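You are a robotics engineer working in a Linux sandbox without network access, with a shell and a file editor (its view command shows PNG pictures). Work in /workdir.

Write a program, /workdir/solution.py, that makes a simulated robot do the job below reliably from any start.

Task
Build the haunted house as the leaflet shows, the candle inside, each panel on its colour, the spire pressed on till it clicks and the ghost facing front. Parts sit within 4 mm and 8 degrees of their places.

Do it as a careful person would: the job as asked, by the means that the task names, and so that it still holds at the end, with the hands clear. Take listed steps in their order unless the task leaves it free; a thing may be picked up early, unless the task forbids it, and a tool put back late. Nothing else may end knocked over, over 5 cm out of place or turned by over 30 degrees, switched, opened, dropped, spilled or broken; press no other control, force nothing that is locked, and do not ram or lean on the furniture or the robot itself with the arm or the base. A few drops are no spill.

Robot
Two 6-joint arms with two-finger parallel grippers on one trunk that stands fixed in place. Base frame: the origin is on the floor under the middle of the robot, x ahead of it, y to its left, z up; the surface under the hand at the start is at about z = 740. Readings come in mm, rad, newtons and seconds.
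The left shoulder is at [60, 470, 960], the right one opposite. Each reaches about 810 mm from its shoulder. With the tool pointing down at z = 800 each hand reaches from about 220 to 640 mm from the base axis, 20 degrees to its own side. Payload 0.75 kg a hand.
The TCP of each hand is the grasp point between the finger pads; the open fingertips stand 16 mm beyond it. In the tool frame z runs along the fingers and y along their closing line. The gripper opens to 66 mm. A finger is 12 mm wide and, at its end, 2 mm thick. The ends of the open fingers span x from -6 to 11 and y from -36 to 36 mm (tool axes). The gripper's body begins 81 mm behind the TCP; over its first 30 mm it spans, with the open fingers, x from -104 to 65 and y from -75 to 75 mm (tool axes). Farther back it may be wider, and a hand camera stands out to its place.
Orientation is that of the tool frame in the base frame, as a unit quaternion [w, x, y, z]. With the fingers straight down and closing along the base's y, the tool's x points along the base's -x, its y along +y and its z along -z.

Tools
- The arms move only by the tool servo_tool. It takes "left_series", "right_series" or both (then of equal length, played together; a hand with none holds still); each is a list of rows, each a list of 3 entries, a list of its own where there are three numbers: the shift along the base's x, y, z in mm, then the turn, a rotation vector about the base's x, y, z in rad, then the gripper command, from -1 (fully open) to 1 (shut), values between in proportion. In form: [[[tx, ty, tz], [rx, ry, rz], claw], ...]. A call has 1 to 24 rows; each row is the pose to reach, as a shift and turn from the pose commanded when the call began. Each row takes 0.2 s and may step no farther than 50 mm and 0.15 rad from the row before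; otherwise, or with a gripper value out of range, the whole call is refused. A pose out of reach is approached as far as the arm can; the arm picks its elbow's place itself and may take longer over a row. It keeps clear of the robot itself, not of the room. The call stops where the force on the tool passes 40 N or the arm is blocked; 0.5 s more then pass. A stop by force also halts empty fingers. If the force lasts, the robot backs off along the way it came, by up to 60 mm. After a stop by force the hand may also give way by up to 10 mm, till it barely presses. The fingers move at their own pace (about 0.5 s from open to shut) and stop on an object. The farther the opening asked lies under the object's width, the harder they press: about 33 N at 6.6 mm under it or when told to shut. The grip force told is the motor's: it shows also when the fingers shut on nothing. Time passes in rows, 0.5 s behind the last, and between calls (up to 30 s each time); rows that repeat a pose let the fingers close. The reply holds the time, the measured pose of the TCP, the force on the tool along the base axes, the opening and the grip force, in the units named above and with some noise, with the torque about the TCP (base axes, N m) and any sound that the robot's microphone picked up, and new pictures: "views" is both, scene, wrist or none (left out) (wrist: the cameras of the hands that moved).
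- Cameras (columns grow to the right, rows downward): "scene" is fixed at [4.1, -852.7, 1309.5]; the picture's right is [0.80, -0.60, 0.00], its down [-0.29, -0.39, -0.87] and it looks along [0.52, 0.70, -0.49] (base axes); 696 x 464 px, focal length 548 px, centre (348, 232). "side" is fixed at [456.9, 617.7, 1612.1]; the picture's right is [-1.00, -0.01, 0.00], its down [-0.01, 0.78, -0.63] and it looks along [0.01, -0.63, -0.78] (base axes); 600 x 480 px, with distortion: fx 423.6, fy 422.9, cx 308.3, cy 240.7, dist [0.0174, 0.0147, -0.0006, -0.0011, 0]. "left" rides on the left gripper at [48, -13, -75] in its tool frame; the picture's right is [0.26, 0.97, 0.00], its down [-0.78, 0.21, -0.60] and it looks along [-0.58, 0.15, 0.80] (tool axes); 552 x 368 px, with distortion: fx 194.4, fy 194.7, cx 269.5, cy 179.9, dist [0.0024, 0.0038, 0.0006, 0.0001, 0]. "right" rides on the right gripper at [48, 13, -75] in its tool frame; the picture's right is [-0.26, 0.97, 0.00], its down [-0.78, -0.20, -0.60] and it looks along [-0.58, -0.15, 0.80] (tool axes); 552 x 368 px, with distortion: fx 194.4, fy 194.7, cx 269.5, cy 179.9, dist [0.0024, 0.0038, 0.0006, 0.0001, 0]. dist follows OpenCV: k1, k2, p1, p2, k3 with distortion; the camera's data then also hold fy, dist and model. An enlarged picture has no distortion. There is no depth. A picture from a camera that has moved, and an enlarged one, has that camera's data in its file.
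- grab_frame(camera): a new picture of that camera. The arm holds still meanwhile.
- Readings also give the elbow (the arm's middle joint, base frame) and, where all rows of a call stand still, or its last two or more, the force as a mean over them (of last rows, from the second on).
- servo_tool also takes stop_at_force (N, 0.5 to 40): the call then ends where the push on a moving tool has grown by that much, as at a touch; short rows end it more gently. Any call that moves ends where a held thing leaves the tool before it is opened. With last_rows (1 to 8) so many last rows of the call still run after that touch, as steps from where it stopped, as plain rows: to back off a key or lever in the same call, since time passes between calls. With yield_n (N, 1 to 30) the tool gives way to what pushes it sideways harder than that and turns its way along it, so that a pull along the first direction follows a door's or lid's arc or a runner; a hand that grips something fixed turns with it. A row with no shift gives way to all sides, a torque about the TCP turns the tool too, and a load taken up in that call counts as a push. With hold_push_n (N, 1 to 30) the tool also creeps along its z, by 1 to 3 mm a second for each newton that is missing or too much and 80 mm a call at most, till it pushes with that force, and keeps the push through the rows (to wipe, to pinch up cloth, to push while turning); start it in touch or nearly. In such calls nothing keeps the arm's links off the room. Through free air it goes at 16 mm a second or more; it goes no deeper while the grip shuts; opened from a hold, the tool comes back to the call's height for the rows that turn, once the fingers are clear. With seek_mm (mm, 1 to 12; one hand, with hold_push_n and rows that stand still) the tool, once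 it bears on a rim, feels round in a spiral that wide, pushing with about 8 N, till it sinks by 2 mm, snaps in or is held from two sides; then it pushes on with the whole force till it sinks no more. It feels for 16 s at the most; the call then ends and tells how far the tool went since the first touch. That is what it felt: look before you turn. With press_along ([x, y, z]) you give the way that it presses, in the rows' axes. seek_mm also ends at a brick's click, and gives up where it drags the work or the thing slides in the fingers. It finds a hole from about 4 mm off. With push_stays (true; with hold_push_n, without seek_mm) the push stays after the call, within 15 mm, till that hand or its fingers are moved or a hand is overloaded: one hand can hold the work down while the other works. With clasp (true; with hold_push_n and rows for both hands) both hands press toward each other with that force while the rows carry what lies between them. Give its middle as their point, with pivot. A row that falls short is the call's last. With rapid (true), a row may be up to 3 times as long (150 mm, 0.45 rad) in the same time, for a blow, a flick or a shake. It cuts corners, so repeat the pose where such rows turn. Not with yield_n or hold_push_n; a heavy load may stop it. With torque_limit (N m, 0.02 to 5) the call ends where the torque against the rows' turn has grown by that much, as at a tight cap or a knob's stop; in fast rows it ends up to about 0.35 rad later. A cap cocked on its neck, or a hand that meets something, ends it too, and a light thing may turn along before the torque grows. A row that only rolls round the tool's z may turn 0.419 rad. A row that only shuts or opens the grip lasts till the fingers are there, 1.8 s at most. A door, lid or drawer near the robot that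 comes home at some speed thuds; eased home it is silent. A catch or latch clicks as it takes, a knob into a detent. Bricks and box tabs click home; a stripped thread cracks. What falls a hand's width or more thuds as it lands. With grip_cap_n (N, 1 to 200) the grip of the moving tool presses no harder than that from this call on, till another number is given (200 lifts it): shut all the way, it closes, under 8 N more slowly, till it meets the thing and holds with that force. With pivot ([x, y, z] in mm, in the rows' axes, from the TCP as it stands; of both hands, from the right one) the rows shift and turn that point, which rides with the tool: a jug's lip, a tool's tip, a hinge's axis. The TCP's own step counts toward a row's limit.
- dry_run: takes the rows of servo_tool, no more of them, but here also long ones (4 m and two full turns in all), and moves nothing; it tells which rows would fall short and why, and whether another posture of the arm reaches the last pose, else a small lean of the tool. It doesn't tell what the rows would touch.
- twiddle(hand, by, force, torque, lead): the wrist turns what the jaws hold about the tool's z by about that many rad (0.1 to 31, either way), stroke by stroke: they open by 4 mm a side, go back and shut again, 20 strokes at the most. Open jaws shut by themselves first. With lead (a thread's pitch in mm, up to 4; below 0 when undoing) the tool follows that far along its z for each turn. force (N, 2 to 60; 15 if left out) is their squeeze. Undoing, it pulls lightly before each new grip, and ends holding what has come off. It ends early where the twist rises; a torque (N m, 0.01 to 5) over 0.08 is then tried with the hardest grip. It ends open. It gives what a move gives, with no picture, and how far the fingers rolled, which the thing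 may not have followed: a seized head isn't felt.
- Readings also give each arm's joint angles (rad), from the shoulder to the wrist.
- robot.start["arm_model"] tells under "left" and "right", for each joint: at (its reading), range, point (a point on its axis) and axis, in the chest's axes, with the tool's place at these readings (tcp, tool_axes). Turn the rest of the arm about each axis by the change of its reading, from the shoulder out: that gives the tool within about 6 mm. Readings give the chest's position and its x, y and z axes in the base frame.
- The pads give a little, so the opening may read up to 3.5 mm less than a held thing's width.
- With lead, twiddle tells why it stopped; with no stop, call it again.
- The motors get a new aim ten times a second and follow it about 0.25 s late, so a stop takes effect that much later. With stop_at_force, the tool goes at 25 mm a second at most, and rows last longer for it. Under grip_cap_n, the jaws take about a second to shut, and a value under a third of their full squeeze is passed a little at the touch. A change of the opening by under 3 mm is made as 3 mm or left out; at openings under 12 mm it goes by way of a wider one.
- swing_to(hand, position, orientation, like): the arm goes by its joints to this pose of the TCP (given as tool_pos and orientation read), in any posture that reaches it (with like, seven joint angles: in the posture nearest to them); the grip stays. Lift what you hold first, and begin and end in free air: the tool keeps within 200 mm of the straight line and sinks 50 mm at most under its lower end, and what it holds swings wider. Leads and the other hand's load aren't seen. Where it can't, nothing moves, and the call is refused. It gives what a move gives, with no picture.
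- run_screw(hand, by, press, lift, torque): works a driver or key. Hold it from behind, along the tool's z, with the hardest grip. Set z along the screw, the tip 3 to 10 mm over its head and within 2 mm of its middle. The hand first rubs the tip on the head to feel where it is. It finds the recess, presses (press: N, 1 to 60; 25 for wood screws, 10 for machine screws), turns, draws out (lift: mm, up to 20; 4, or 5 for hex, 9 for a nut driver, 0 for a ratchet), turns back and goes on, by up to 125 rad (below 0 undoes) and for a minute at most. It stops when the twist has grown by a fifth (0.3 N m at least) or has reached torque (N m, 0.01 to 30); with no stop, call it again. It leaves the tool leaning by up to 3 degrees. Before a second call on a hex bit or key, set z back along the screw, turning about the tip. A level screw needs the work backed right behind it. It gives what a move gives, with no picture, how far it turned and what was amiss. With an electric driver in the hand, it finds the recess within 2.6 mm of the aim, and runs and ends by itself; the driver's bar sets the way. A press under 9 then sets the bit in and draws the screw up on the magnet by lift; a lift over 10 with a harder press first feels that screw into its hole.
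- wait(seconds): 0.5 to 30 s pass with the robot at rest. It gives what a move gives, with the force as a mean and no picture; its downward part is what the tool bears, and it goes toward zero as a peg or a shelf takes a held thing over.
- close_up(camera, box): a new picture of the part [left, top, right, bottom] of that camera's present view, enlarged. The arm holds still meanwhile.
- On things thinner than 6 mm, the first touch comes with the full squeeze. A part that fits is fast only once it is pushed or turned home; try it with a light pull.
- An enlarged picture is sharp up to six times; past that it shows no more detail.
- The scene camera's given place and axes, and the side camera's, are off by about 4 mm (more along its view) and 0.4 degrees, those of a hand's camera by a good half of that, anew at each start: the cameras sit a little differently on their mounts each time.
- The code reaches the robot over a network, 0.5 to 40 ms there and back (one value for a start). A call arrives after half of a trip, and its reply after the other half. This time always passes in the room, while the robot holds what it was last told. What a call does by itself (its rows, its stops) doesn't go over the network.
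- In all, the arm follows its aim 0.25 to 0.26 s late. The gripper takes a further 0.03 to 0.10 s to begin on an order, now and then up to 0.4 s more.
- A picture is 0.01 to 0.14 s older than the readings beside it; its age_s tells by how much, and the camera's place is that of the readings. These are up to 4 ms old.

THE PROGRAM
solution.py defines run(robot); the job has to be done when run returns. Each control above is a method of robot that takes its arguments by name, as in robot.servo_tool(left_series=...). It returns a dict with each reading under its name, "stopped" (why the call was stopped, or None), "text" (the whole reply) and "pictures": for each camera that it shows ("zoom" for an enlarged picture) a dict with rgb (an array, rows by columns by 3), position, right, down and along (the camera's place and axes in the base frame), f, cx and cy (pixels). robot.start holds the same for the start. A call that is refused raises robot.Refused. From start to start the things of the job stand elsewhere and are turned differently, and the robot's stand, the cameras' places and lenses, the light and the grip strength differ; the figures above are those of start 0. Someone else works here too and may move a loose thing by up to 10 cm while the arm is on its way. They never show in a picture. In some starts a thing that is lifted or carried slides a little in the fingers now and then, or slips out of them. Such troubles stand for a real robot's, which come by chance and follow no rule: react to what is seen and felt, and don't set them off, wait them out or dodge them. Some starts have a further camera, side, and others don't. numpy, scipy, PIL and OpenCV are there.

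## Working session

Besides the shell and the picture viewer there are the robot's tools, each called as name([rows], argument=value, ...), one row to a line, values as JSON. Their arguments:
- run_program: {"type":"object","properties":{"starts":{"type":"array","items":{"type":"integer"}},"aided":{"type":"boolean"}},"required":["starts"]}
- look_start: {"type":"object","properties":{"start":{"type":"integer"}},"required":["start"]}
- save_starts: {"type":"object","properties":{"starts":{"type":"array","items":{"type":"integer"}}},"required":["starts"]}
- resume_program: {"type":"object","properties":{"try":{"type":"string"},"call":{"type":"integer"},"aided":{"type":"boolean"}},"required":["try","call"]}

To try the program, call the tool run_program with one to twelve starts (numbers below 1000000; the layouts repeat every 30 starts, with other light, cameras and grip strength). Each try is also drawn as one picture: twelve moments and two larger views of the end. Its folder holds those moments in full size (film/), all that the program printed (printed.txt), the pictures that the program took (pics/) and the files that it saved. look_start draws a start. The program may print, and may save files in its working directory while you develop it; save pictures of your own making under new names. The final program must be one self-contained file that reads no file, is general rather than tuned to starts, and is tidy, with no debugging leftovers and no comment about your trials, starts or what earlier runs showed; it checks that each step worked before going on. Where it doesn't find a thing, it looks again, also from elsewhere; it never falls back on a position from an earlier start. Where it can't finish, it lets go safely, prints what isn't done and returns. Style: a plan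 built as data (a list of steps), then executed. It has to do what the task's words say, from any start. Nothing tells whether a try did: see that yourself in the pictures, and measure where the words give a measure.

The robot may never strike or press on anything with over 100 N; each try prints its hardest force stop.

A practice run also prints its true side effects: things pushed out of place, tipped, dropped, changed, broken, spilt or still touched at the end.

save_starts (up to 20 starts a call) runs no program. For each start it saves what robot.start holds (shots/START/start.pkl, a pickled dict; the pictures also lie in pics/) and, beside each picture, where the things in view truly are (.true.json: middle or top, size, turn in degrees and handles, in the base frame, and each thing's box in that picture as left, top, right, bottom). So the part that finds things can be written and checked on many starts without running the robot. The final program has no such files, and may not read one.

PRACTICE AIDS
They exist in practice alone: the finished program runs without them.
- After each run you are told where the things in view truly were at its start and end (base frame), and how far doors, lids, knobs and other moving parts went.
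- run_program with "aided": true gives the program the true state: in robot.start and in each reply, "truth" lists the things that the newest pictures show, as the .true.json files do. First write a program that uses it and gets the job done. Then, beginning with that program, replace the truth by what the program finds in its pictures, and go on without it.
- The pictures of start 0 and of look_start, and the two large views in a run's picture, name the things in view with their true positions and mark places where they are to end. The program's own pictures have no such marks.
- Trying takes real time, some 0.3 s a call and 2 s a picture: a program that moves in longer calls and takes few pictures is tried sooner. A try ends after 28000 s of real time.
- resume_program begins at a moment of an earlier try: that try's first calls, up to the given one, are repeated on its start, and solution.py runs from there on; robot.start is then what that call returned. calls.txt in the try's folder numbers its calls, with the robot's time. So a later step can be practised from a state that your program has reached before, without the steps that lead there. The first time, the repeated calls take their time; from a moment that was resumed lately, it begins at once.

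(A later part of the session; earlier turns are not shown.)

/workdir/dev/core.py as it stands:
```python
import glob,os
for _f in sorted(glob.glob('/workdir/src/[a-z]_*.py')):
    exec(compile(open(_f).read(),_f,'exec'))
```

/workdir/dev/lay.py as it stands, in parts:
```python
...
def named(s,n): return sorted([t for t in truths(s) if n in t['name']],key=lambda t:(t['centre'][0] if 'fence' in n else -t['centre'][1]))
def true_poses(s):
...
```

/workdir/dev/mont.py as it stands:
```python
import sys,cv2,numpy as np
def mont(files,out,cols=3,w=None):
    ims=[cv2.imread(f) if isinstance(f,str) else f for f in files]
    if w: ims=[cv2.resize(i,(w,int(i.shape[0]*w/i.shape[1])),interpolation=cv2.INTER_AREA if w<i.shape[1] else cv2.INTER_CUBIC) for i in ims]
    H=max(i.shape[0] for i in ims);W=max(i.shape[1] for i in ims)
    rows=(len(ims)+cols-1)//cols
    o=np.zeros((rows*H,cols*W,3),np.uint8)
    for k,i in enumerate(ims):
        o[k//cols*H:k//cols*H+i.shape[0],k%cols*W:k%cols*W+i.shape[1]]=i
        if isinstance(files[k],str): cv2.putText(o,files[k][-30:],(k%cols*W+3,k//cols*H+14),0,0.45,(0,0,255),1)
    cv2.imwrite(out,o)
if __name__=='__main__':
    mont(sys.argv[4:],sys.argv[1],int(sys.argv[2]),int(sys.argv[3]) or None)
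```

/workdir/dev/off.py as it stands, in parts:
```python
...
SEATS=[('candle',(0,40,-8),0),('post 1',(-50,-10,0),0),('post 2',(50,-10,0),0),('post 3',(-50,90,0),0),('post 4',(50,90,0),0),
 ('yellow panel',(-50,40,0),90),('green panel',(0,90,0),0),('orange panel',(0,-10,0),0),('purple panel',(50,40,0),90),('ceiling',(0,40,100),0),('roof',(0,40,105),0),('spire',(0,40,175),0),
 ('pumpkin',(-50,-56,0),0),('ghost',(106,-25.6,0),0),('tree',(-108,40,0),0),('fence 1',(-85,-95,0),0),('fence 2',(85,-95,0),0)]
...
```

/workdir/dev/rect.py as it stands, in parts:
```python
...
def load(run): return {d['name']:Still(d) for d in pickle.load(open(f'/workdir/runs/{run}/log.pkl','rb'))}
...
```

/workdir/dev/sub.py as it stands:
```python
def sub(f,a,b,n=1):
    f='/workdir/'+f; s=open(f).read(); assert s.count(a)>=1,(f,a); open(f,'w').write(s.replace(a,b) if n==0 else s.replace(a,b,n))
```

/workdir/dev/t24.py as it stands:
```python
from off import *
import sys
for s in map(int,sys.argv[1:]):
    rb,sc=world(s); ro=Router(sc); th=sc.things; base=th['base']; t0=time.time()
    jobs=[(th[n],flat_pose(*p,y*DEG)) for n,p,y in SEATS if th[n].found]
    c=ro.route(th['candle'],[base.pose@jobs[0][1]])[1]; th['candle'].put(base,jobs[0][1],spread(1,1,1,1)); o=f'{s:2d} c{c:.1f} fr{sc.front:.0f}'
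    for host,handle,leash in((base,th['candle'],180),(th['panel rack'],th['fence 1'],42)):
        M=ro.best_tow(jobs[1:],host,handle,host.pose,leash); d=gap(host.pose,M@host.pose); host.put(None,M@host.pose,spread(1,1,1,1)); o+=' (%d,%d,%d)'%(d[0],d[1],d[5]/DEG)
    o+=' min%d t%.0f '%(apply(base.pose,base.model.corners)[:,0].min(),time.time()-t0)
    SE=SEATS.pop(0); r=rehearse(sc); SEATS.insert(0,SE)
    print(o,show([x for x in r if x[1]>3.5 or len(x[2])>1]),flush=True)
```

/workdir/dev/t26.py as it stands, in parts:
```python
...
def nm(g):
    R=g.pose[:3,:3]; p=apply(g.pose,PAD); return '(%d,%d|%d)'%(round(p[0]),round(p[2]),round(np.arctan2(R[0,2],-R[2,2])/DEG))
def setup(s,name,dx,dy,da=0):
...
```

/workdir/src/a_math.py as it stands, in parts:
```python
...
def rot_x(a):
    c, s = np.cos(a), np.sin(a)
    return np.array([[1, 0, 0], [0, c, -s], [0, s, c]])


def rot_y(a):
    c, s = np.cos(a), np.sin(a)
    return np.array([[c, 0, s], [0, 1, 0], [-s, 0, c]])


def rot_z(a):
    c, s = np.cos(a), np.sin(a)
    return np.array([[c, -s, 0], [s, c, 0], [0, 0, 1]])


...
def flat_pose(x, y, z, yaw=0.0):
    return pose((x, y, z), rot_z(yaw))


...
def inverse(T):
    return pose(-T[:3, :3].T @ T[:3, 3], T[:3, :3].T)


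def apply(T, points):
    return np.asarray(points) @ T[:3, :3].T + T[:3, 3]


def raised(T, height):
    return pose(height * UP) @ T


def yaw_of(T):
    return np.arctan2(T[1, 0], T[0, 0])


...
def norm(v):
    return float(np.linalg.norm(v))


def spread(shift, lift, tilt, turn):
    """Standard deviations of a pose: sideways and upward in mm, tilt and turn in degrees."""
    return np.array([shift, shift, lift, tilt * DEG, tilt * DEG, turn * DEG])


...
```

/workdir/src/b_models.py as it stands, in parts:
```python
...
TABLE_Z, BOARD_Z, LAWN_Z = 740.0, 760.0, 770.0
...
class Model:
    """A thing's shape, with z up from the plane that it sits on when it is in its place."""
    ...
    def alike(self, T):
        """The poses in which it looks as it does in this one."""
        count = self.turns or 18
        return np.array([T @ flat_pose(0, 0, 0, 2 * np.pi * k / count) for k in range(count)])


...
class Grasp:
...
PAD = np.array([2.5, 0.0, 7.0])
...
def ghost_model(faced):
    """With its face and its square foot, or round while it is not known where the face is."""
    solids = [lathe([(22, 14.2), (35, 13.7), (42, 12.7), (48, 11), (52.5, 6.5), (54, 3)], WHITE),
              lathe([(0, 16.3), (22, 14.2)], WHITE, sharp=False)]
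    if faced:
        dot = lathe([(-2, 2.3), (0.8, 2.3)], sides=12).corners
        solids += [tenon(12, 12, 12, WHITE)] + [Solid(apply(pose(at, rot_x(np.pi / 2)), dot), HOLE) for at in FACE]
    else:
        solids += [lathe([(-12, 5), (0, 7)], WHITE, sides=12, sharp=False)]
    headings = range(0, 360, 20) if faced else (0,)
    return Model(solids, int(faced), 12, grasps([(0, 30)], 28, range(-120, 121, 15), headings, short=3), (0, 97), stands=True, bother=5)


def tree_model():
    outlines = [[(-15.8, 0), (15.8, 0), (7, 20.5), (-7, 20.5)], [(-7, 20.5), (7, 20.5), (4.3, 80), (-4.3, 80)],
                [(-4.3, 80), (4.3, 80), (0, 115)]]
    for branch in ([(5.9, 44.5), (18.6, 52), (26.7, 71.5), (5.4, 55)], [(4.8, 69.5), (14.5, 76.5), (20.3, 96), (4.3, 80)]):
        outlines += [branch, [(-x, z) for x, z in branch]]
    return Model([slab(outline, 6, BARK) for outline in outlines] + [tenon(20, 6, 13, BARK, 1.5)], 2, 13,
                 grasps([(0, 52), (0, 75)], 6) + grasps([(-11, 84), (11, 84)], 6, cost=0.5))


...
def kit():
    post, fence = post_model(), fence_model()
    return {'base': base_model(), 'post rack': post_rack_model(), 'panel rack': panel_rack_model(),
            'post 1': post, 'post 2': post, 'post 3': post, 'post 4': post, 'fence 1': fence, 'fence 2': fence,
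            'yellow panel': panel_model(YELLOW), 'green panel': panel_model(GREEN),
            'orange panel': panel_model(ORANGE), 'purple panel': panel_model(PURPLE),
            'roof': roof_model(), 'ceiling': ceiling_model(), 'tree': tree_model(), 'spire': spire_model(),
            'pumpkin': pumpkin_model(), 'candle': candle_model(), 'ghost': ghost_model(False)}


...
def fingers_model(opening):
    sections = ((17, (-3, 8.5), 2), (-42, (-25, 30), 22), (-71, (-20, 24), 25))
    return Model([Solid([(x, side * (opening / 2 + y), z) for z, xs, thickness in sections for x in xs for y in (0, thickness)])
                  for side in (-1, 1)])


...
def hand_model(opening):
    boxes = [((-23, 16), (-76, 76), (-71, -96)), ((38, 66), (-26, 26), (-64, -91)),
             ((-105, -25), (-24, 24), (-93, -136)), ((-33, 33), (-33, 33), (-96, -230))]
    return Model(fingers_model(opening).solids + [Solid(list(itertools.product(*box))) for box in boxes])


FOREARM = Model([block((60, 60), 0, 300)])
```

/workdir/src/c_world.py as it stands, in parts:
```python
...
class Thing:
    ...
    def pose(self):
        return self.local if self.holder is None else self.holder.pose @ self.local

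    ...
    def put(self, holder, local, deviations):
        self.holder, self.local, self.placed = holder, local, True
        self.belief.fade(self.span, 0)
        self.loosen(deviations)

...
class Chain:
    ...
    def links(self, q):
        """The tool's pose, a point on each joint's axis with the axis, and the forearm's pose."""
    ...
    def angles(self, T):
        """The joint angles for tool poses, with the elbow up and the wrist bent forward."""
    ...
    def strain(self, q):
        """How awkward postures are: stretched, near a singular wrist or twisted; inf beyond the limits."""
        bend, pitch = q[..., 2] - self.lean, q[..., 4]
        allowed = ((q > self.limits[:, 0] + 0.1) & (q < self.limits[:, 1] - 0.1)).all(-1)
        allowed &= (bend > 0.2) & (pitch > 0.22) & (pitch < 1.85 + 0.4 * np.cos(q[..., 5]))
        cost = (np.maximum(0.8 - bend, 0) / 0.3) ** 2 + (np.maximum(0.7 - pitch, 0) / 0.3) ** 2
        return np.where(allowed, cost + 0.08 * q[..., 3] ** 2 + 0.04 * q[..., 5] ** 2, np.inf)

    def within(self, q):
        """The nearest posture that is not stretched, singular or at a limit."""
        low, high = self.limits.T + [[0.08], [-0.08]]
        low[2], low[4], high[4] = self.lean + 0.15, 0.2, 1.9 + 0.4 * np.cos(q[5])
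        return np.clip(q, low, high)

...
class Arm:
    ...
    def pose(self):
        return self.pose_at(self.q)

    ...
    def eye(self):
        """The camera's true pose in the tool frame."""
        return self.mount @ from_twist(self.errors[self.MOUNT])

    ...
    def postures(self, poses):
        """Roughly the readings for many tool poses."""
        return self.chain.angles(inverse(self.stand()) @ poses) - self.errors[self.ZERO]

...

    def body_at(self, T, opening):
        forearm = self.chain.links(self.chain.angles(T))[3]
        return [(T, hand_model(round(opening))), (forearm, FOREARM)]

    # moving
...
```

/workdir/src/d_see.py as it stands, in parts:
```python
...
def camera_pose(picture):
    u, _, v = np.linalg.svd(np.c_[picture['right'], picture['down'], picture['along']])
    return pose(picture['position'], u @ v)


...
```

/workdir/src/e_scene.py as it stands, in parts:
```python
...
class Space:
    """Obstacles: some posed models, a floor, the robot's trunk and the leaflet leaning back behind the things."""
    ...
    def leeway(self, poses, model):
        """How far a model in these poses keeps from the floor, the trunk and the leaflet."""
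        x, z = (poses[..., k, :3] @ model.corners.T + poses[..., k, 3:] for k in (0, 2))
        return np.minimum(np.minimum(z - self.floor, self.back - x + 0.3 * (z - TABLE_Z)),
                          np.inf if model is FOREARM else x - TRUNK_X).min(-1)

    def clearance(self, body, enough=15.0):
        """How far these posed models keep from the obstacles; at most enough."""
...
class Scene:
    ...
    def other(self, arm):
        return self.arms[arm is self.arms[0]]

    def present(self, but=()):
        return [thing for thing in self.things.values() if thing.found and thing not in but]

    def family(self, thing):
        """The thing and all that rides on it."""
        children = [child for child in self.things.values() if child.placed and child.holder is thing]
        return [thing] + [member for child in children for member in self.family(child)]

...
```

View /workdir/v/a.jpg

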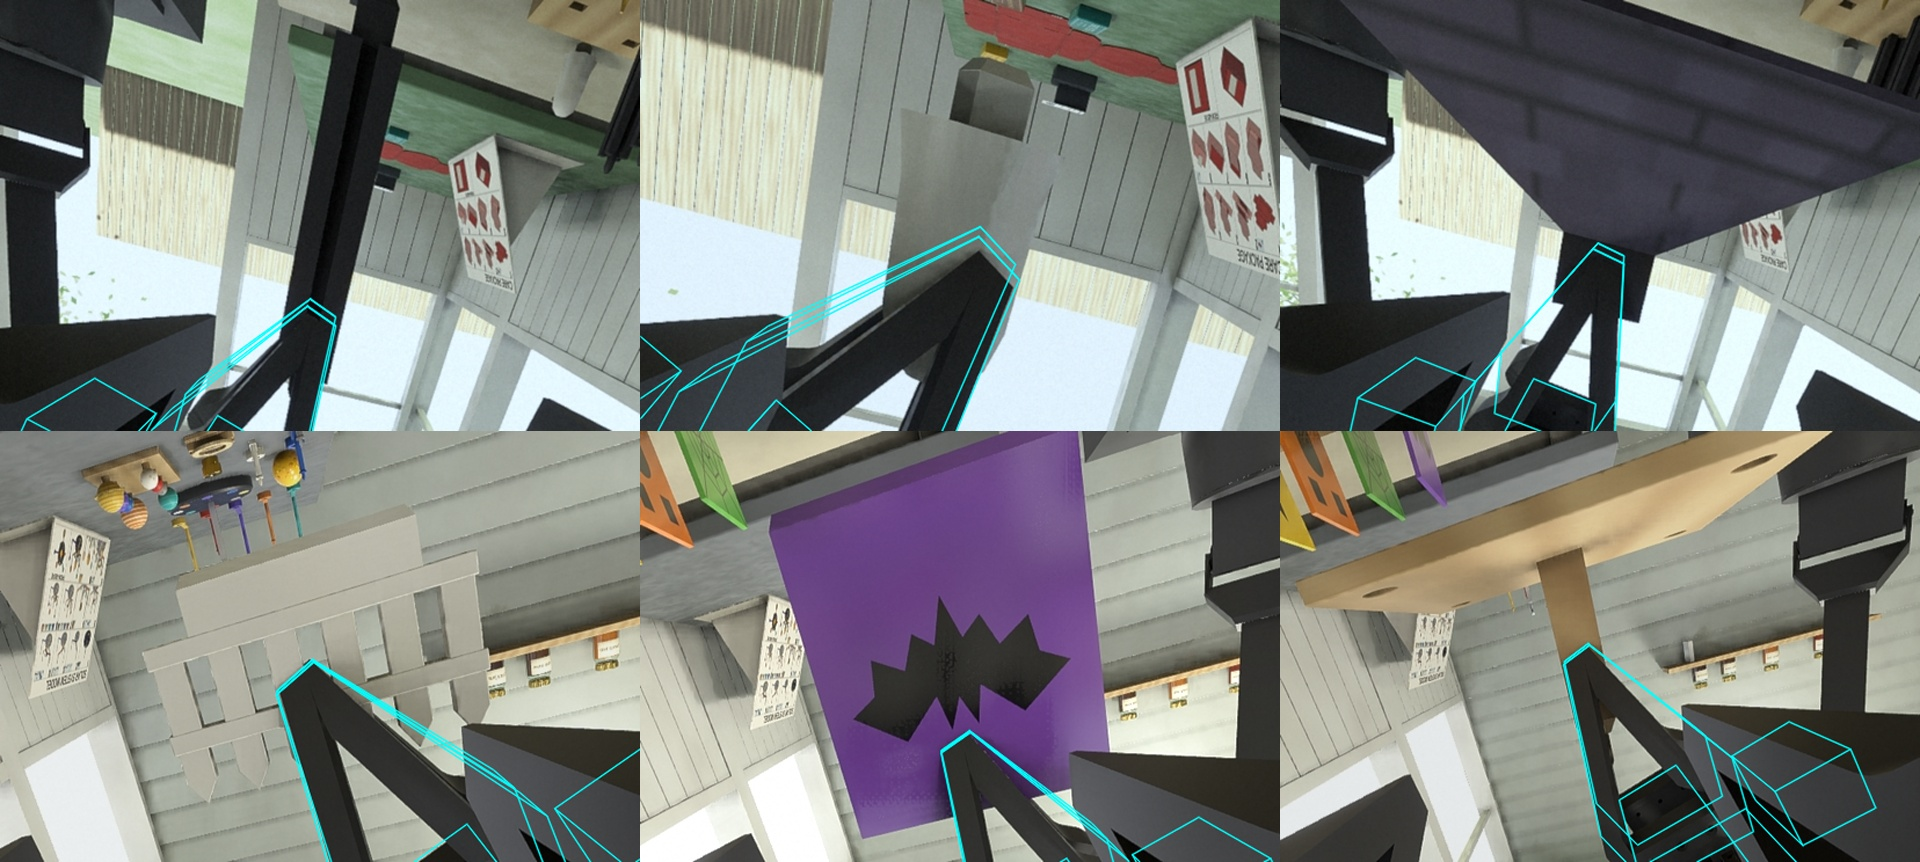

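```bash
cd /workdir && cat > src/h_route.py <<'E'


# ---------------------------------------------------------------- routes

STANDOFF, GAPE, LIFT, HOVER = 40.0, 14.0, 30.0, 22.0
BACKED = pose((0, 0, -STANDOFF))
ALOFT = pose((500, 0, 1500))
LAWN_SPOTS = [(105, 80), (105, 25), (55, -58), (0, -72), (-105, -35), (-108, 85)]
MEETINGS = np.array([pose(spot, rot_z(yaw * DEG) @ rot_y(pitch * DEG) @ rot_x(roll * DEG))
                     for spot in [(290, 0, 1000), (290, 0, 1060), (350, 0, 1110), (330, 110, 1060), (330, -110, 1060)]
                     for yaw in range(0, 360, 20) for pitch in range(-60, 61, 20) for roll in (-35, 0, 35)])


@dataclass
class Hold:
    """One arm's share in carrying a thing: its grasp, and the thing's poses where it takes it and lets go."""
    arm: Arm
    grasp: Grasp
    start: np.ndarray
    end: np.ndarray


def open_hand(grasp):
    return hand_model(round(grasp.width + GAPE))


@functools.lru_cache(None)
def fitting_grasps(model):
    """The grasps at which the open hand keeps clear of the thing itself."""
    space = Space([(ALOFT, model)])
    return [grasp for grasp in model.grasps if space.clearance([(ALOFT @ grasp.pose, open_hand(grasp))], 3) > 2.5]


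def crowding(room):
    return ((12 - room) / 6) ** 2 if room > 2.5 else np.inf


def effort(arm, stages):
    """The worst strain among tool poses that follow one another; inf where the wrist would flip between them."""
    q = arm.postures(stages)
    return np.where(np.abs(q - q[0]).max((0, -1)) < 1.2, arm.chain.strain(q).max(0), np.inf)


class Station:
    """Alike poses of a thing at one place, and what it costs to hold it there, by arm, pose and grasp."""

    def __init__(self, arms, grasps, poses, rise, space):
        self.arms, self.grasps, self.poses, self.space = arms, grasps, poses, space
        tools = poses[:, None] @ np.array([grasp.pose for grasp in grasps])
        self.stages = np.array([tools, raised(tools, rise), tools @ BACKED])
        self.strain = np.array([effort(arm, self.stages) for arm in arms])

    def crowding(self, k, n, arm=None):
        room, grasp = 12.0, self.grasps[n]
        for T in self.stages[:, k, n]:
            if room > 2.5:
                room = self.space.clearance([(T, open_hand(grasp))] + ([arm.forearm_at(T)] if arm else []), room)
        return crowding(room)

    def cheapest(self):
        """For each arm and grasp the least cost, and the number of the pose that gives it."""
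        costs, numbers = np.full(self.strain.shape[::2], np.inf), np.zeros(self.strain.shape[::2], int)
        for a, n in np.ndindex(costs.shape):
            for k in np.argsort(self.strain[a, :, n]):
                if self.strain[a, k, n] < costs[a, n]:
                    cost = self.strain[a, k, n] + self.crowding(k, n, self.arms[a])
                    if cost < costs[a, n]:
                        costs[a, n], numbers[a, n] = cost, k
        return costs, numbers

    def best(self, further, limit):
        """The cheapest way (arm, pose, grasp) to hold it here, given further costs for each arm and grasp."""
        costs, way = self.strain + further[:, None], None
        for a, k, n in zip(*np.unravel_index(np.argsort(costs, axis=None)[:80], costs.shape)):
            if costs[a, k, n] < limit:
                cost = costs[a, k, n] + self.crowding(k, n, self.arms[a])
                if cost < limit:
                    limit, way = cost, (a, k, n)
        return (limit, way) if way else (np.inf, None)

    def after(self, moves):
        """Roughly the least cost for each arm and grasp, had the place and all round it made each of these moves."""
        costs = np.full((len(moves), *self.strain.shape[::2]), np.inf)
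        for n in range(len(self.grasps)):
            crowd = np.array([self.crowding(k, n) for k in range(len(self.poses))])
            roomy = np.isfinite(crowd)
            if roomy.any():
                stages = moves[:, None] @ self.stages[:, None, roomy, n]
                costs[..., n] = np.array([effort(arm, stages) + crowd[roomy] for arm in self.arms]).min(-1).T
        return costs


class Router:
    """Chooses arms and grasps that take a thing to its place: directly, by setting it down or by the other hand."""

    def __init__(self, scene):
        self.scene = scene

    def free_spots(self, thing):
        """Poses in which a thing could stand on the lawn or on the table."""
        scene, base, foot = self.scene, self.scene.things['base'], -thing.model.low[2]
        lawn = [base.pose @ pose((x, y, foot)) for x, y in LAWN_SPOTS]
        table = [pose((x, y, TABLE_Z + foot)) for x in np.arange(scene.front + 25, 600, 60) for y in range(-300, 301, 60)]
        found = []
        for spots, but, room in ((lawn, [base, thing], 10), (table, [thing], 30)):
            space = Space([(other.pose, other.model) for other in scene.present(but)], 0)
            found += [T for T in spots if space.clearance([(T, thing.model)], room) >= room]
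        return found

    def route(self, thing, seats, shunned=(), direct=False):
        """The holds that take a thing to one of these poses, and their cost. It shuns holds that have failed."""
        arms, model = self.scene.arms, thing.model
        space, grasps = self.scene.space(but=[thing]), list(fitting_grasps(model))
        if thing.holder in arms:
            grasps.append(Grasp(inverse(thing.local), thing.holder.opening + 2, 0))
            starts, taking = [thing.pose], np.full((2, len(grasps)), np.inf)
            taking[arms.index(thing.holder), -1], first = 0, np.zeros(taking.shape, int)
        else:
            starts = model.alike(thing.pose)
            taking, first = Station(arms, grasps, starts, LIFT, space).cheapest()
            for hold in shunned:
                taking[arms.index(hold.arm)] += [2 * (grasp is hold.grasp) for grasp in grasps]
        ends = np.concatenate([model.alike(seat) for seat in seats])
        giving, last = Station(arms, grasps, ends, model.entry + HOVER, space).cheapest()
        own = np.array([grasp.cost for grasp in grasps])
        a, n = np.unravel_index((taking + giving + own).argmin(), taking.shape)
        cost = (taking + giving + own)[a, n]
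        holds = [Hold(arms[a], grasps[n], starts[first[a, n]], ends[last[a, n]])]
        taking, giving = taking + own + model.bother, giving + own
        if cost > taking.min() + giving.min() and not direct:
            relay = (self.via_stand if model.stands else self.via_air)(thing, grasps, taking, giving, cost, space)
            if relay:
                cost, (a, left, m), (b, taken, n) = relay
                holds = [Hold(arms[a], grasps[m], starts[first[a, m]], left), Hold(arms[b], grasps[n], taken, ends[last[b, n]])]
        return holds, cost

    def via_stand(self, thing, grasps, taking, giving, limit, space):
        """The cheapest way to set a thing down and to take it anew: its cost, and twice an arm, a pose and a grasp."""
        model, relay = thing.model, None
        stations = [Station(self.scene.arms, grasps, model.alike(T @ flat_pose(0, 0, 0, yaw)), LIFT, space)
                    for T in self.free_spots(thing) for yaw in np.arange(0, 360, 40 if model.turns else 360) * DEG]
        least = np.array([[(station.strain + further[:, None]).min() for further in (taking, giving)] for station in stations])
        for k in np.argsort(least.sum(1)) if stations else ():
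            station = stations[k]
            cost, one = station.best(taking, limit - least[k, 1] - 0.2)
            more, two = station.best(giving, limit - cost) if one else (0, None)
            if two:
                limit = cost + more
                relay = (limit, *((a, station.poses[j], n) for a, j, n in (one, two)))
        return relay

    def via_air(self, thing, grasps, taking, giving, limit, space):
        """The same for passing it from one hand to the other."""
        arms, model, relay, tried = self.scene.arms, thing.model, None, 0
        costs, places = taking[:, :, None] + giving[::-1, None], MEETINGS @ pose(-model.middle)
        hand_round = functools.lru_cache(None)(lambda m: Space([(ALOFT @ grasps[m].pose, open_hand(grasps[m]))]))
        for a, m, n in zip(*np.unravel_index(np.argsort(costs, axis=None), costs.shape)):
            if costs[a, m, n] + 0.3 >= limit or tried > 20:
                break
            for turn in model.alike(np.eye(4)):
                tools = grasps[m].pose, turn @ grasps[n].pose
                if tools[0][:3, 2] @ tools[1][:3, 2] > 0.8 or norm(apply(tools[0], PAD) - apply(tools[1], PAD)) < 20:
                    continue
                cost = costs[a, m, n] + crowding(hand_round(m).clearance([(ALOFT @ tools[1], open_hand(grasps[n]))], 16) - 4)
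                if cost >= limit:
                    continue
                tried += 1
                pair = (arms[a], arms[1 - a])
                strain = sum(effort(arm, np.array([places @ tool, places @ tool @ BACKED @ BACKED])) for arm, tool in zip(pair, tools))
                for k in np.argsort(strain)[:30]:
                    if cost + strain[k] < limit:
                        one, two = ([(places[k] @ tool, hand_model(30)), arm.forearm_at(places[k] @ tool)] for arm, tool in zip(pair, tools))
                        if min(space.clearance(one + two + [(places[k], model)], 30), Space(one).clearance(two[1:], 30),
                               Space(two).clearance(one[1:], 30)) >= 30:
                            limit = cost + strain[k]
                            relay = (limit, (a, places[k], m), (1 - a, places[k] @ turn, n))
        return relay

    def prospects(self, jobs, host, moves):
        """Roughly what the jobs (a part, its seat on the base) would cost after each of these moves of a host."""
        scene, base = self.scene, self.scene.things['base']
        built, gone, total = [(thing.pose, thing.model) for thing in scene.family(base)], scene.family(base), 0
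        for thing, seat in jobs:
            model, grasps, still = thing.model, fitting_grasps(thing.model), np.eye(4)[None]
            gone.append(thing)
            if host is base or thing.holder is host:
                own = np.array([grasp.cost for grasp in grasps])
                source = Station(scene.arms, grasps, model.alike(thing.pose), LIFT, scene.space(but=gone))
                target = Station(scene.arms, grasps, model.alike(base.pose @ seat), model.entry + HOVER, Space(built))
                taking, giving = source.after(still if host is base else moves) + own, target.after(moves if host is base else still)
                ends = np.minimum([taking.min((1, 2)) + 0 * moves[:, 0, 0], giving.min((1, 2)) + 0 * moves[:, 0, 0]], 20)
                total = total + np.minimum((taking + giving).min((1, 2)), ends.sum(0) + model.bother) ** 1.5
            built.append((base.pose @ seat, model))
        return total

    def best_tow(self, jobs, host, handle, home, leash, but=()):
        """The move of a host, towed straight by a part on it, that eases the jobs most; it stays within a leash of its home."""
        scene, T = self.scene, host.pose
        board, grip = Model(host.model.solids[:1]), handle.pose[:3, 3]
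        space = Space([(thing.pose, thing.model) for thing in scene.present(scene.family(host) + list(but))], 0)
        room = min(space.clearance([(T, board)], 9), 9) - 1

        def towed(shift):
            turn = np.cross(grip - apply(T, board.middle), shift)[2] / (1.1 * board.radius ** 2)
            return flat_pose(*(grip + shift), turn) @ pose(-grip)

        ticks = np.linspace(-leash, leash, 25)
        shifts = [np.zeros(3)] + [shift for shift in np.array([(x, y, 0) for x in ticks for y in ticks])
                                  if norm((towed(shift) @ T - home)[:2, 3]) < leash and (towed(shift) @ T)[0, 3] > scene.front + 80
                                  and all(space.clearance([(towed(share * shift) @ T, board)], room) >= room for share in (1, 0.7, 0.35))]
        moves = np.array([towed(shift) for shift in shifts])
        overhang = np.maximum(scene.front - (moves[:, 0] @ T @ np.c_[board.corners, np.ones(8)].T).min(1), 0)
        costs = self.prospects(jobs, host, moves) + (overhang / 20) ** 2 + np.linalg.norm(shifts, axis=1) / 25
        costs[0] -= 6
        return moves[costs.argmin()], costs[0] - costs.min()
E
python - <<'E'
import sys; sys.path.insert(0,'dev')
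from sub import sub
sub('src/c_world.py','''    def body_at(self, T, opening):
        forearm = self.chain.links(self.chain.angles(T))[3]
        return [(T, hand_model(round(opening))), (forearm, FOREARM)]
''','''    def forearm_at(self, T):
        return self.chain.links(self.chain.angles(T))[3], FOREARM
''')
sub('src/b_models.py',"(-71, -96)","(-77, -96)")
sub('src/b_models.py',"(-71, (-20, 24), 25)","(-77, (-20, 24), 25)")
sub('dev/t24.py',"M=ro.best_tow(jobs[1:],host,handle,host.pose,leash);","M,g=ro.best_tow(jobs[1:],host,handle,host.pose,leash,[th['pumpkin']]);")
sub('dev/t24.py',",42)",",44)")
sub('dev/t24.py',"    SE=SEATS","    pk=th['pumpkin']\n    if pk.found and Space([(base.pose,base.model)],0).clearance([(pk.pose,pk.model)])<5: pk.put(base,pose((105,80,0)),spread(1,1,1,1)); o+='aside'\n    SE=SEATS")
E
cd dev; (python t24.py $(seq 0 2 29) > /tmp/a.txt & python t24.py $(seq 1 2 29) > /tmp/b.txt; wait); sort -n /tmp/a.txt /tmp/b.txt
```

```text
 0 c1.3 fr260 (-42,43,3) (0,0,0) min232 t7  fe2:lr4.9 t=0
 1 c1.4 fr285 (0,0,0) (13,-32,10) min298 t7  yel:lr10.1 ght:linf tre:linf fe1:lr5.0 t=1
 2 c1.6 fr234 (-104,85,5) (0,0,0) min220 t7 aside  t=0
 3 c1.2 fr261 (-73,42,4) (0,0,0) min242 t7  pul:lr9.9 fe2:lr5.0 t=1
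 4 c1.3 fr252 (-90,57,-3) (0,0,0) min237 t8 aside pun:lr10.3 ght:linf fe1:lr5.0 t=2
 5 c1.7 fr290 (-120,44,0) (0,0,0) min270 t7 aside pun:r4.7 t=0
 6 c1.4 fr247 (-119,41,4) (0,0,0) min221 t8 aside pul:lr9.8 fe2:lr5.0 t=1
 7 c0.8 fr246 (0,0,0) (-35,12,-9) min292 t8  ght:rl6.0 tre:lr5.4 fe1:lr4.9 t=3
 8 c1.2 fr257 (-14,29,1) (0,0,0) min244 t7  fe1:lr5.1 fe2:lr5.1 t=0
 9 c1.6 fr215 (-85,14,-5) (0,0,0) min187 t8  pun:rl10.0 tre:lr8.8 t=2
10 c3.0 fr306 (-114,58,-8) (-19,-38,4) min225 t7  yel:l5.3 grl:l3.8 tre:linf t=1
11 c1.4 fr257 (-129,16,8) (0,0,0) min197 t7  fe1:lr5.2 fe2:lr10.0 t=1
12 c1.7 fr304 (-119,14,1) (0,0,0) min274 t7   t=0
13 c1.5 fr233 (-150,14,0) (0,0,0) min232 t6   t=0
14 c0.9 fr247 (-57,15,-3) (0,0,0) min224 t7   t=0
15 c1.3 fr253 (-90,14,0) (0,0,0) min261 t7  ght:rl6.4 tre:lr5.3 fe1:lr4.9 t=3
16 c1.8 fr257 (-135,72,2) (0,0,0) min239 t7   t=0
17 c1.7 fr248 (-114,-27,-7) (0,0,0) min180 t6  grl:lr9.7 ght:rl5.4 tre:linf t=2
18 c1.3 fr239 (-119,-42,-3) (0,0,0) min217 t7   t=0
19 c1.3 fr251 (-42,44,3) (0,0,0) min242 t7  tre:l3.8 fe1:lr5.1 fe2:lr4.9 t=1
20 c1.9 fr211 (-85,29,-5) (0,0,0) min176 t7  grl:lr9.8 pun:rl9.0 tre:lr7.5 t=2
21 c1.4 fr256 (-120,73,1) (0,0,0) min232 t6   t=0
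22 c1.3 fr280 (-89,13,-2) (0,0,0) min271 t7  ght:rl6.5 tre:lr5.2 fe1:lr5.0 t=2
23 c0.8 fr254 (-58,-60,2) (0,0,0) min210 t7  fe2:lr4.9 t=0
24 c1.2 fr199 (-100,15,6) (0,0,0) min194 t8  fe2:lr5.4 t=0
25 c1.4 fr252 (-87,45,-4) (0,0,0) min171 t7  grl:l4.7 t=0
26 c1.3 fr295 (-100,-14,6) (-40,-16,-3) min248 t7  ght:linf tre:linf fe1:lr5.1 fe2:lr9.3 t=1
27 c0.9 fr246 (-143,-30,9) (0,0,0) min202 t7  fe2:lr9.5 t=0
28 c1.7 fr246 (-147,69,7) (0,0,0) min190 t8  po3:r3.8 t=0
29 c1.5 fr240 (-149,41,-4) (0,0,0) min237 t7  ght:linf tre:lr5.1 fe1:lr4.8 t=2/workdir/src/h_route.py:145: RuntimeWarning: invalid value encountered in scalar subtract
  cost, one = station.best(taking, limit - least[k, 1] - 0.2)
/workdir/src/h_route.py:145: RuntimeWarning: invalid value encountered in scalar subtract
  cost, one = station.best(taking, limit - least[k, 1] - 0.2)
```

```bash
cd /workdir && ls shots/1/pics; python dev/mont.py v/a.jpg 3 640 $(for s in 1 10 26 0 5 17; do ls shots/$s/pics/*scene.png; done)
```

```text
000_left.json
000_left.png
000_left.true.json
000_right.json
000_right.png
000_right.true.json
000_scene.json
000_scene.png
000_scene.true.json
000_side.json
000_side.png
000_side.true.json
```

View /workdir/v/a.jpg

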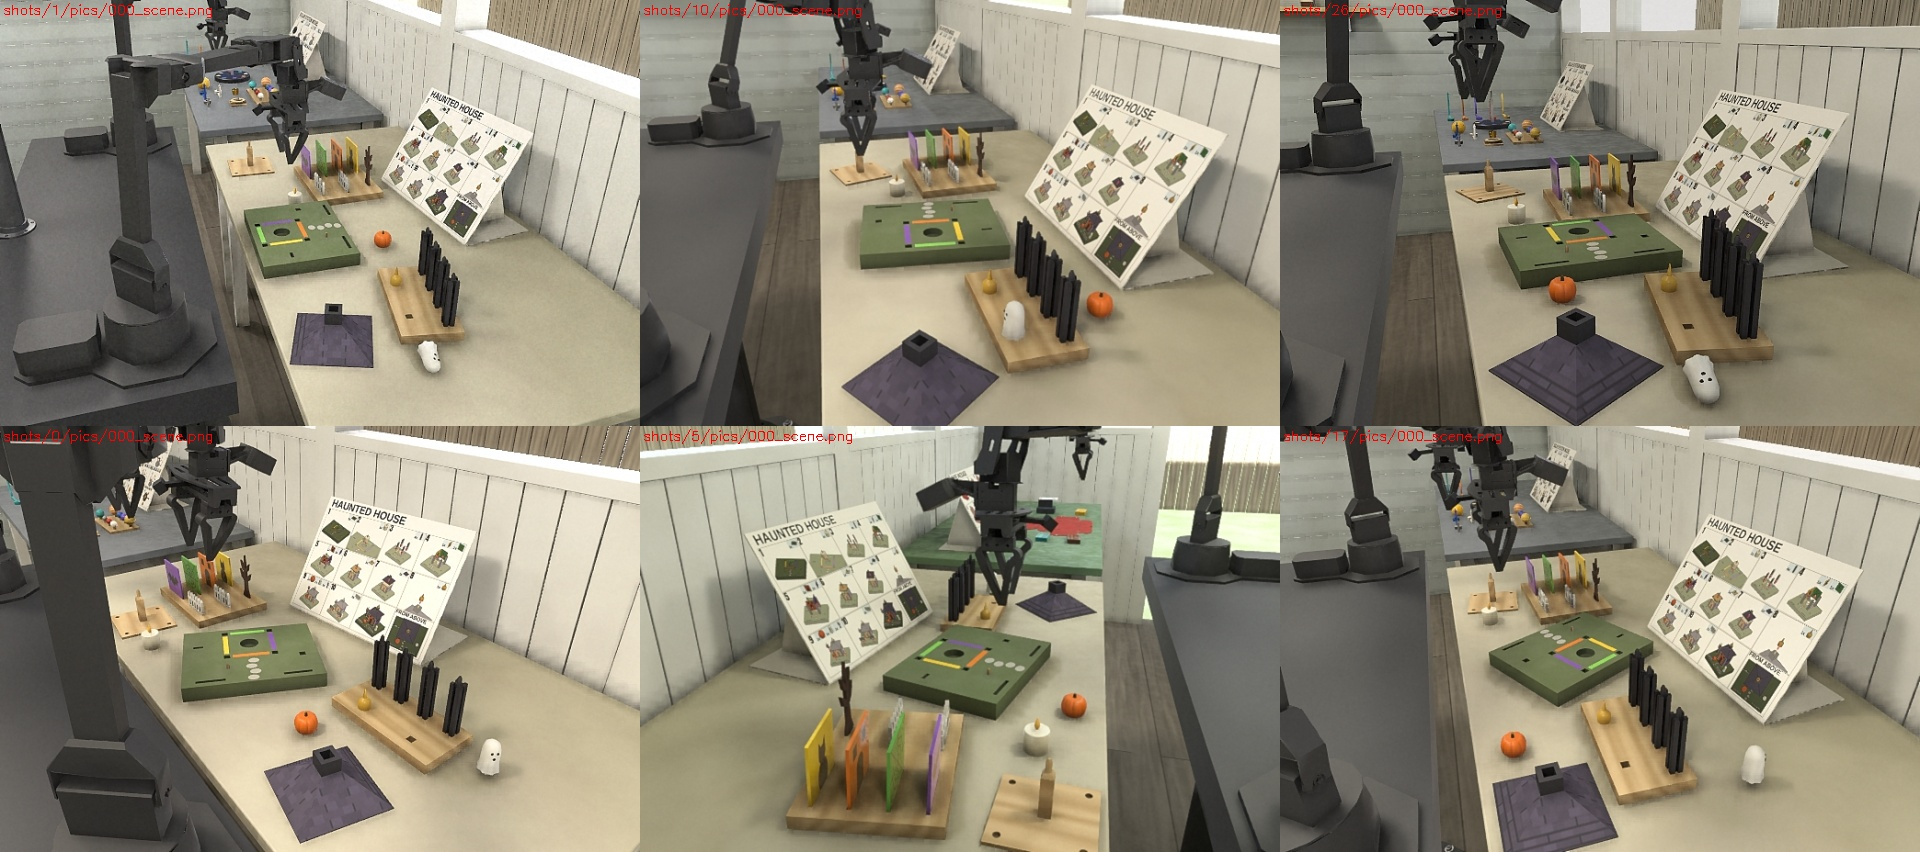

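```bash
cd /workdir/dev && python - <<'E'
from dbg import *
from lay import *
from scipy.optimize import least_squares
for s,off,px in [(17,(1280,426),[(1647,626),(1762,724),(1862,570),(1710,513)]),(10,(640,0),[(1024,204),(1121,290),(1227,133),(1087,85)]),(1,(0,0),[(379,182),(467,246),(533,131),(429,88)]),(5,(640,426),[(828,684),(934,614),(876,502),(742,530)])]:
    c=pickle.load(open(f'/workdir/shots/{s}/start.pkl','rb'))['pictures']['scene']; T=camera_pose(c)
    u=(np.array(px)-off)*696/640
    def pts(x): return apply(flat_pose(x[0],x[1],740,x[2])@pose(R=rot_y(x[3])),[(0,x[4]/2,0),(0,-x[4]/2,0),(0,-x[4]/2,x[5]),(0,x[4]/2,x[5])])
    def res(x):
        v=apply(inverse(T),pts(x)); return (v[:,:2]/v[:,2:]*c['f']+[c['cx'],c['cy']]-u).ravel()
    r=least_squares(res,[700,0,0,.5,380,290]); rb=max(apply(P,kit()[n].corners)[:,0].max() for n,P in true_poses(s).items())
    print(s,r.x*[1,1,57.3,57.3,1,1],np.abs(r.fun).max(),rb)
E
```

```text
17 [ 708.88 -120.56    4.75   29.76  424.1   304.3 ] 0.3340844298037382 638.6798683577216
10 [ 756.19 -139.24    5.31   29.28  395.25  304.67] 1.9534790003773992 712.114635088747
1 [768.16  -6.4    8.72  29.52 409.45 305.38] 0.3192418254069338 703.0675802389687
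5 [735.93 -65.96 -12.49  30.3  413.51 310.87] 1.620980675370248 689.7041987899732
```

```bash
cd /workdir && python - <<'E'
import sys; sys.path.insert(0,'dev')
from sub import sub
sub('src/e_scene.py',"0.3 * (z - TABLE_Z)","0.52 * (z - TABLE_Z)")
sub('src/h_route.py',"for k in np.argsort(least.sum(1)) if stations else ():\n            station = stations[k]\n","for k in np.argsort(least.sum(1)) if stations else ():\n            if least[k].sum() >= limit:\n                break\n            station = stations[k]\n")
E
cd dev; cat > t27.py <<'E'
from t26 import *
def ng(g):
    R=g.pose[:3,:3]; return '(h%d|t%d%s)'%(round(np.arctan2(R[0,1],R[1,1])/-DEG),round(np.arccos(-R[2,2])/DEG),'+' if R[2,0]<0 else '-')
for s,dx,dy in [(1,0,0),(4,-90,57),(26,-100,-14),(29,-149,41)]:
    sc,t,gs,sp,a,b,S=setup(s,'ghost',dx,dy); tk,gv=a.cheapest()[0],b.cheapest()[0]
    print(s,t.pose[:3,2],named(s,'ghost')[0]['yaw'],'take',' '.join(ng(g)+'%.1f'%c for g,c in zip(gs,tk[1]) if c<9),'give',np.isfinite(gv).sum(1))
sc,t,gs,sp,a,b,S=setup(17,'tree',-114,-27,-7); print(S[:3,3])
for k,n in np.ndindex(b.strain.shape[1:]):
    if b.strain[1,k,n]<9:
        r=[sp.clearance([(T,open_hand(gs[n]))],12) for T in b.stages[:,k,n]]
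        if min(r)>-6: print(k,nm(gs[n]),b.strain[1,k,n].round(1),np.round(r,1))
E
python t27.py
```

```text
1 [ 0.14  0.98 -0.12] 172.0 take (h80|t105-)2.5 (h80|t90-)2.6 (h100|t105-)2.5 (h100|t90-)2.5 (h-100|t90+)2.5 (h-100|t105+)2.6 (h-80|t90+)2.4 (h-80|t105+)2.5 give [32  0]
4 [-0.14 -0.98 -0.12] -8.0 take (h80|t105-)2.5 (h80|t90-)2.5 (h100|t105-)2.5 (h100|t90-)2.7 (h-100|t90+)2.4 (h-100|t105+)2.5 (h-80|t90+)2.6 (h-80|t105+)2.6 give [32  0]
26 [ 0.21  0.97 -0.12] 168.0 take (h80|t105-)2.7 (h80|t90-)2.6 (h100|t105-)2.5 (h100|t90-)2.5 (h-100|t90+)2.4 (h-100|t105+)2.7 (h-80|t90+)2.4 (h-80|t105+)2.5 give [0 5]
29 [-0.22  0.97 -0.12] -167.0 take (h80|t105-)2.4 (h80|t90-)2.6 (h100|t105-)2.4 (h100|t90-)2.5 (h-100|t90+)2.6 (h-100|t105+)2.6 (h-80|t90+)2.5 (h-80|t105+)2.6 give [36  0]
[465.17 -31.65 770.  ]
1 (0,75|10) 0.6 [-2.8 12.   9.7]
1 (-11,84|10) 0.2 [-1.7  6.5  1.8]
1 (11,84|10) 1.6 [ 8.4 12.  12. ]
1 (11,84|20) 0.0 [-5.4 12.   0.9]
```

```bash
cd /workdir && python - <<'E'
import sys; sys.path.insert(0,'dev')
from sub import sub
sub('src/b_models.py',"headings = range(0, 360, 20) if faced","headings = range(0, 360, 15) if faced")
sub('src/b_models.py',"range(-120, 121, 15), headings, short=3)","range(-105, 106, 15), headings, short=3)")
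sub('src/b_models.py',"grasps([(-11, 84), (11, 84)], 6, cost=0.5))","grasps([(-11, 84), (11, 84)], 6, cost=0.5)\n                 + grasps([(0, 30)], 6, (-60, -50, -40, 40, 50, 60, 70), cost=0.3))")
E
cd dev; (python t24.py 1 4 10 17 > /tmp/a.txt & python t24.py 26 29 9 7 > /tmp/b.txt; wait); sort -n /tmp/a.txt /tmp/b.txt
```

```text
 1 c1.4 fr285 (0,0,0) (13,-32,10) min298 t8  yel:lr10.1 ght:linf tre:linf fe1:lr5.0 t=2
 4 c1.3 fr252 (-90,57,-3) (0,0,0) min237 t9 aside pun:lr10.3 ght:rl7.6 fe1:lr5.0 t=3
 7 c0.8 fr246 (0,0,0) (0,0,0) min292 t8  ght:rl5.9 tre:lr5.9 fe1:lr4.9 t=4
 9 c1.6 fr215 (-85,29,-5) (0,0,0) min187 t8  pun:rl9.2 tre:lr9.5 t=2
10 c3.0 fr306 (-114,58,-8) (-19,-38,4) min225 t8  yel:l5.3 grl:l3.8 tre:linf t=1
17 c1.7 fr248 (-114,-27,-7) (0,0,0) min180 t7  grl:lr9.7 tre:linf t=1
26 c1.3 fr295 (-100,-14,6) (-40,-16,-3) min248 t7  ght:rr7.3 tre:linf fe1:lr5.1 fe2:lr9.3 t=1
29 c1.5 fr240 (-149,41,-4) (0,0,0) min237 t8  ght:rl7.9 tre:lr4.7 fe1:lr4.8 t=2
```

```bash
cd /workdir/dev; cat > t28.py <<'E'
from t26 import *
from t27x import ng
for s,sh in [(1,(0,0)),(1,(-40,0)),(10,(-19,-38)),(10,(-40,0)),(26,(-40,-16))]:
    sc,t,gs,sp,a,b,S=setup(s,'tree',-100*(s>1),0); r=sc.things['panel rack']; r.put(None,pose((*sh,0))@r.pose,spread(1,1,1,1)); sp=sc.space(but=[t]); a=Station(sc.arms,gs,t.model.alike(t.pose),LIFT,sp)
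    print(s,t.pose[:3,3],yaw_of(t.pose)/DEG,sc.back)
    for i,k,n in np.ndindex(a.strain.shape):
        if a.strain[i,k,n]<9:
            print('  ',i,k,nm(gs[n]),a.strain[i,k,n].round(1),np.round([sp.clearance([(T,open_hand(gs[n]))],12) for T in a.stages[:,k,n]]),end='')
    print()
sc,t,gs,sp,a,b,S=setup(1,'ghost',0,0); tk,gv=a.cheapest()[0],b.cheapest()[0]
print(' '.join(ng(g)+'%.1f'%c for g,c in zip(gs,tk[1]) if c<9),np.isfinite(gv).sum(1))
sc,t,gs,sp,a,b,S=setup(17,'tree',-114,-27,-7); tk,gv=a.cheapest()[0],b.cheapest()[0]
print('take',' '.join(nm(g)+'%.1f'%c for g,c in zip(gs,tk[0]) if c<9)); print('give',' '.join(nm(g)+'%.1f'%c for g,c in zip(gs,gv[1]) if c<9))
E
cat > t27x.py <<'E'
from core import *
def ng(g):
    R=g.pose[:3,:3]; return '(h%d|t%d%s)'%(round(np.arctan2(R[0,1],R[1,1])/-DEG),round(np.arccos(-R[2,2])/DEG),'+' if R[2,0]<0 else '-')
E
python t28.py | cut -c1-900
```

```text
1 [678.99 153.26 760.  ] -89.0 713.0675802389687

1 [638.99 153.26 760.  ] -89.0 713.0675802389687

10 [666.9  165.77 760.  ] -87.0 722.114635088747

10 [645.9  203.77 760.  ] -87.0 722.114635088747
   0 0 (0,75|50) 1.4 [12 12 12]   0 0 (-11,84|40) 2.3 [12 12 12]   0 0 (-11,84|50) 1.2 [12 12 12]   0 0 (-11,84|60) 0.8 [12 12 12]   0 1 (0,75|-50) 1.3 [12 12 12]   0 1 (11,84|-60) 0.7 [12 12 12]   0 1 (11,84|-50) 1.1 [12 12 12]   0 1 (11,84|-40) 2.1 [12 12 12]
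26 [625.96 187.49 760.  ] -92.0 705.4334349534793
   0 0 (0,75|40) 1.9 [12 12 12]   0 0 (0,75|50) 1.1 [12 12 12]   0 0 (-11,84|30) 3.8 [12 12 12]   0 0 (-11,84|40) 1.7 [12 12 12]   0 0 (-11,84|50) 1.0 [12 12 12]   0 0 (-11,84|60) 0.7 [12 12 12]   0 0 (11,84|40) 2.5 [12 12 12]   0 0 (11,84|50) 1.4 [12 12 12]   0 1 (0,75|-50) 1.0 [12 12 12]   0 1 (0,75|-40) 1.8 [12 12 12]   0 1 (-11,84|-50) 1.3 [12 12 12]   0 1 (-11,84|-40) 2.3 [12 12 12]   0 1 (11,84|-60) 0.7 [12 12 12]   0 1 (11,84|-50) 0.9 [12 12 12]   0 1 (11,84|-40) 1.6 [12 12 12]   0 1 (11,84|-30) 3.4 [12 12 12]
(h90|t105-)0.9 (h90|t90-)0.9 (h90|t75-)1.3 (h90|t60-)1.6 (h-90|t60+)1.3 (h-90|t75+)1.2 (h-90|t90+)0.9 (h-90|t105+)1.0 [42  0]
take (0,52|-60)1.0 (0,52|-50)0.1 (0,52|-40)0.1 (0,52|-30)0.1 (0,52|-20)0.2 (0,52|-10)0.4 (0,52|0)1.4 (0,52|10)0.4 (0,52|20)0.1 (0,52|30)0.1 (0,52|40)0.2 (0,52|50)0.2 (0,52|60)0.3 (0,52|70)0.3 (0,75|-70)1.0 (0,75|-60)0.2 (0,75|-50)0.1 (0,75|-40)0.1 (0,75|-30)0.1 (0,75|-20)0.2 (0,75|-10)0.6 (0,75|0)2.0 (0,75|10)0.6 (0,75|20)0.2 (0,75|30)0.1 (0,75|40)0.2 (0,75|50)0.2 (0,75|60)0.3 (0,75|70)0.3 (-11,84|-70)0.2 (-11,84|-60)0.2 (-11,84|-50)0.1 (-11,84|-40)0.1 (-11,84|-30)0.1 (-11,84|-20)0.3 (-11,84|-10)0.9 (-11,84|0)1.8 (-11,84|10)0.5 (-11,84|20)0.1 (-11,84|30)0.1 (-11,84|40)0.2 (-11,84|50)0.2 (-11,84|60)0.3 (-11,84|70)0.3 (11,84|-70)0.2 (11,84|-60)0.2 (11,84|-50)0.1 (11,84|-40)0.1 (11,84|-30)0.1 (11,84|-20)0.2 (11,84|-10)0.5 (11,84|0)1.7 (11,84|10)1.0 (11,84|20)0.3 (11,84|30)0.1 (11,84|40)0.2 (11,84|50)0.2 (11,84|60)0.3 (11,84|70)0.3 (0,30|-50)0.5 (0,30|-40)0.1 (0,30|40)0.2 (0,30|50)0.2 (0,30|
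give (11,84|10)1.9
```

```bash
cd /workdir && python - <<'E'
import sys; sys.path.insert(0,'dev')
from sub import sub
sub('src/c_world.py',"allowed = ((q > self.limits[:, 0] + 0.1) & (q < self.limits[:, 1] - 0.1)).all(-1)","allowed = ((q > self.limits[:, 0] + 0.1) & (q < self.limits[:, 1] - [0.1, 0.06, 0.1, 0.1, 0.1, 0.1])).all(-1)")
sub('src/c_world.py',"[[0.08], [-0.08]]","[[0.08], [-0.05]]")
E
cd dev; cat > t29.py <<'E'
from t26 import *
sc,t,gs,sp,a,b,S=setup(17,'tree',-114,-27,-7); tk,gv=a.cheapest()[0],b.cheapest()[0]
print(sc.arms[0].chain.limits.T)
A=pose((500,0,1200)); out=[]
for g,c in zip(gs,tk[0]):
    for h,d in zip(gs,gv[1]):
        for k,T in enumerate(t.model.alike(A)):
            if c+d<9:
                r=Space([(A@g.pose,hand_model(20))]).clearance([(T@h.pose,hand_model(20))],20)
                if r>3: out.append((round(r,1),nm(g),nm(h),k))
print(sorted(out)[::-1][:8])
print(Router(sc).route(t,[S])[1], Router(sc).route(t,[S])[1])
sc,t,gs,sp,a,b,S=setup(1,'ghost',0,0); ro=Router(sc); print(sc.front,[T[:3,3].round().tolist() for T in ro.free_spots(t)])
E
python t29.py | cut -c1-900
```

```text
[[-3.05 -1.82  0.03 -3.05 -1.83 -3.05]
 [ 3.05  1.22  3.11  3.05  2.2   3.05]]
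[]
inf inf
285.1532554557433 [[337.0, 35.0, 782.0], [392.0, 33.0, 782.0], [473.0, -20.0, 782.0], [485.0, -76.0, 782.0], [444.0, -179.0, 782.0], [324.0, -178.0, 782.0], [310.0, -300.0, 752.0], [310.0, 120.0, 752.0], [310.0, 180.0, 752.0], [310.0, 240.0, 752.0], [310.0, 300.0, 752.0], [370.0, -300.0, 752.0], [370.0, 120.0, 752.0], [370.0, 180.0, 752.0], [370.0, 240.0, 752.0], [370.0, 300.0, 752.0], [430.0, -300.0, 752.0], [430.0, 120.0, 752.0], [430.0, 180.0, 752.0], [430.0, 240.0, 752.0], [430.0, 300.0, 752.0]]
```

```bash
cd /workdir/dev; sed -i 's/if r>3: out/if r>-30: out/' t29.py; sed -i 's/^print(Router.*$/print(np.isfinite(gv).sum(1),np.isfinite(tk).sum(1))/' t29.py; python t29.py | cut -c1-700 | sed -n 3,4p
```

```text
[(np.float64(1.3), '(0,30|60)', '(11,84|10)', 1), (np.float64(-0.7), '(-11,84|70)', '(11,84|10)', 0), (np.float64(-1.1), '(0,52|70)', '(11,84|10)', 1), (np.float64(-1.3), '(-11,84|60)', '(11,84|10)', 0), (np.float64(-1.4), '(0,52|-60)', '(11,84|10)', 0), (np.float64(-1.8), '(0,75|70)', '(11,84|10)', 0), (np.float64(-3.2), '(0,52|70)', '(11,84|10)', 0), (np.float64(-3.8), '(0,75|-70)', '(11,84|10)', 0)]
[0 1] [64  0]
```

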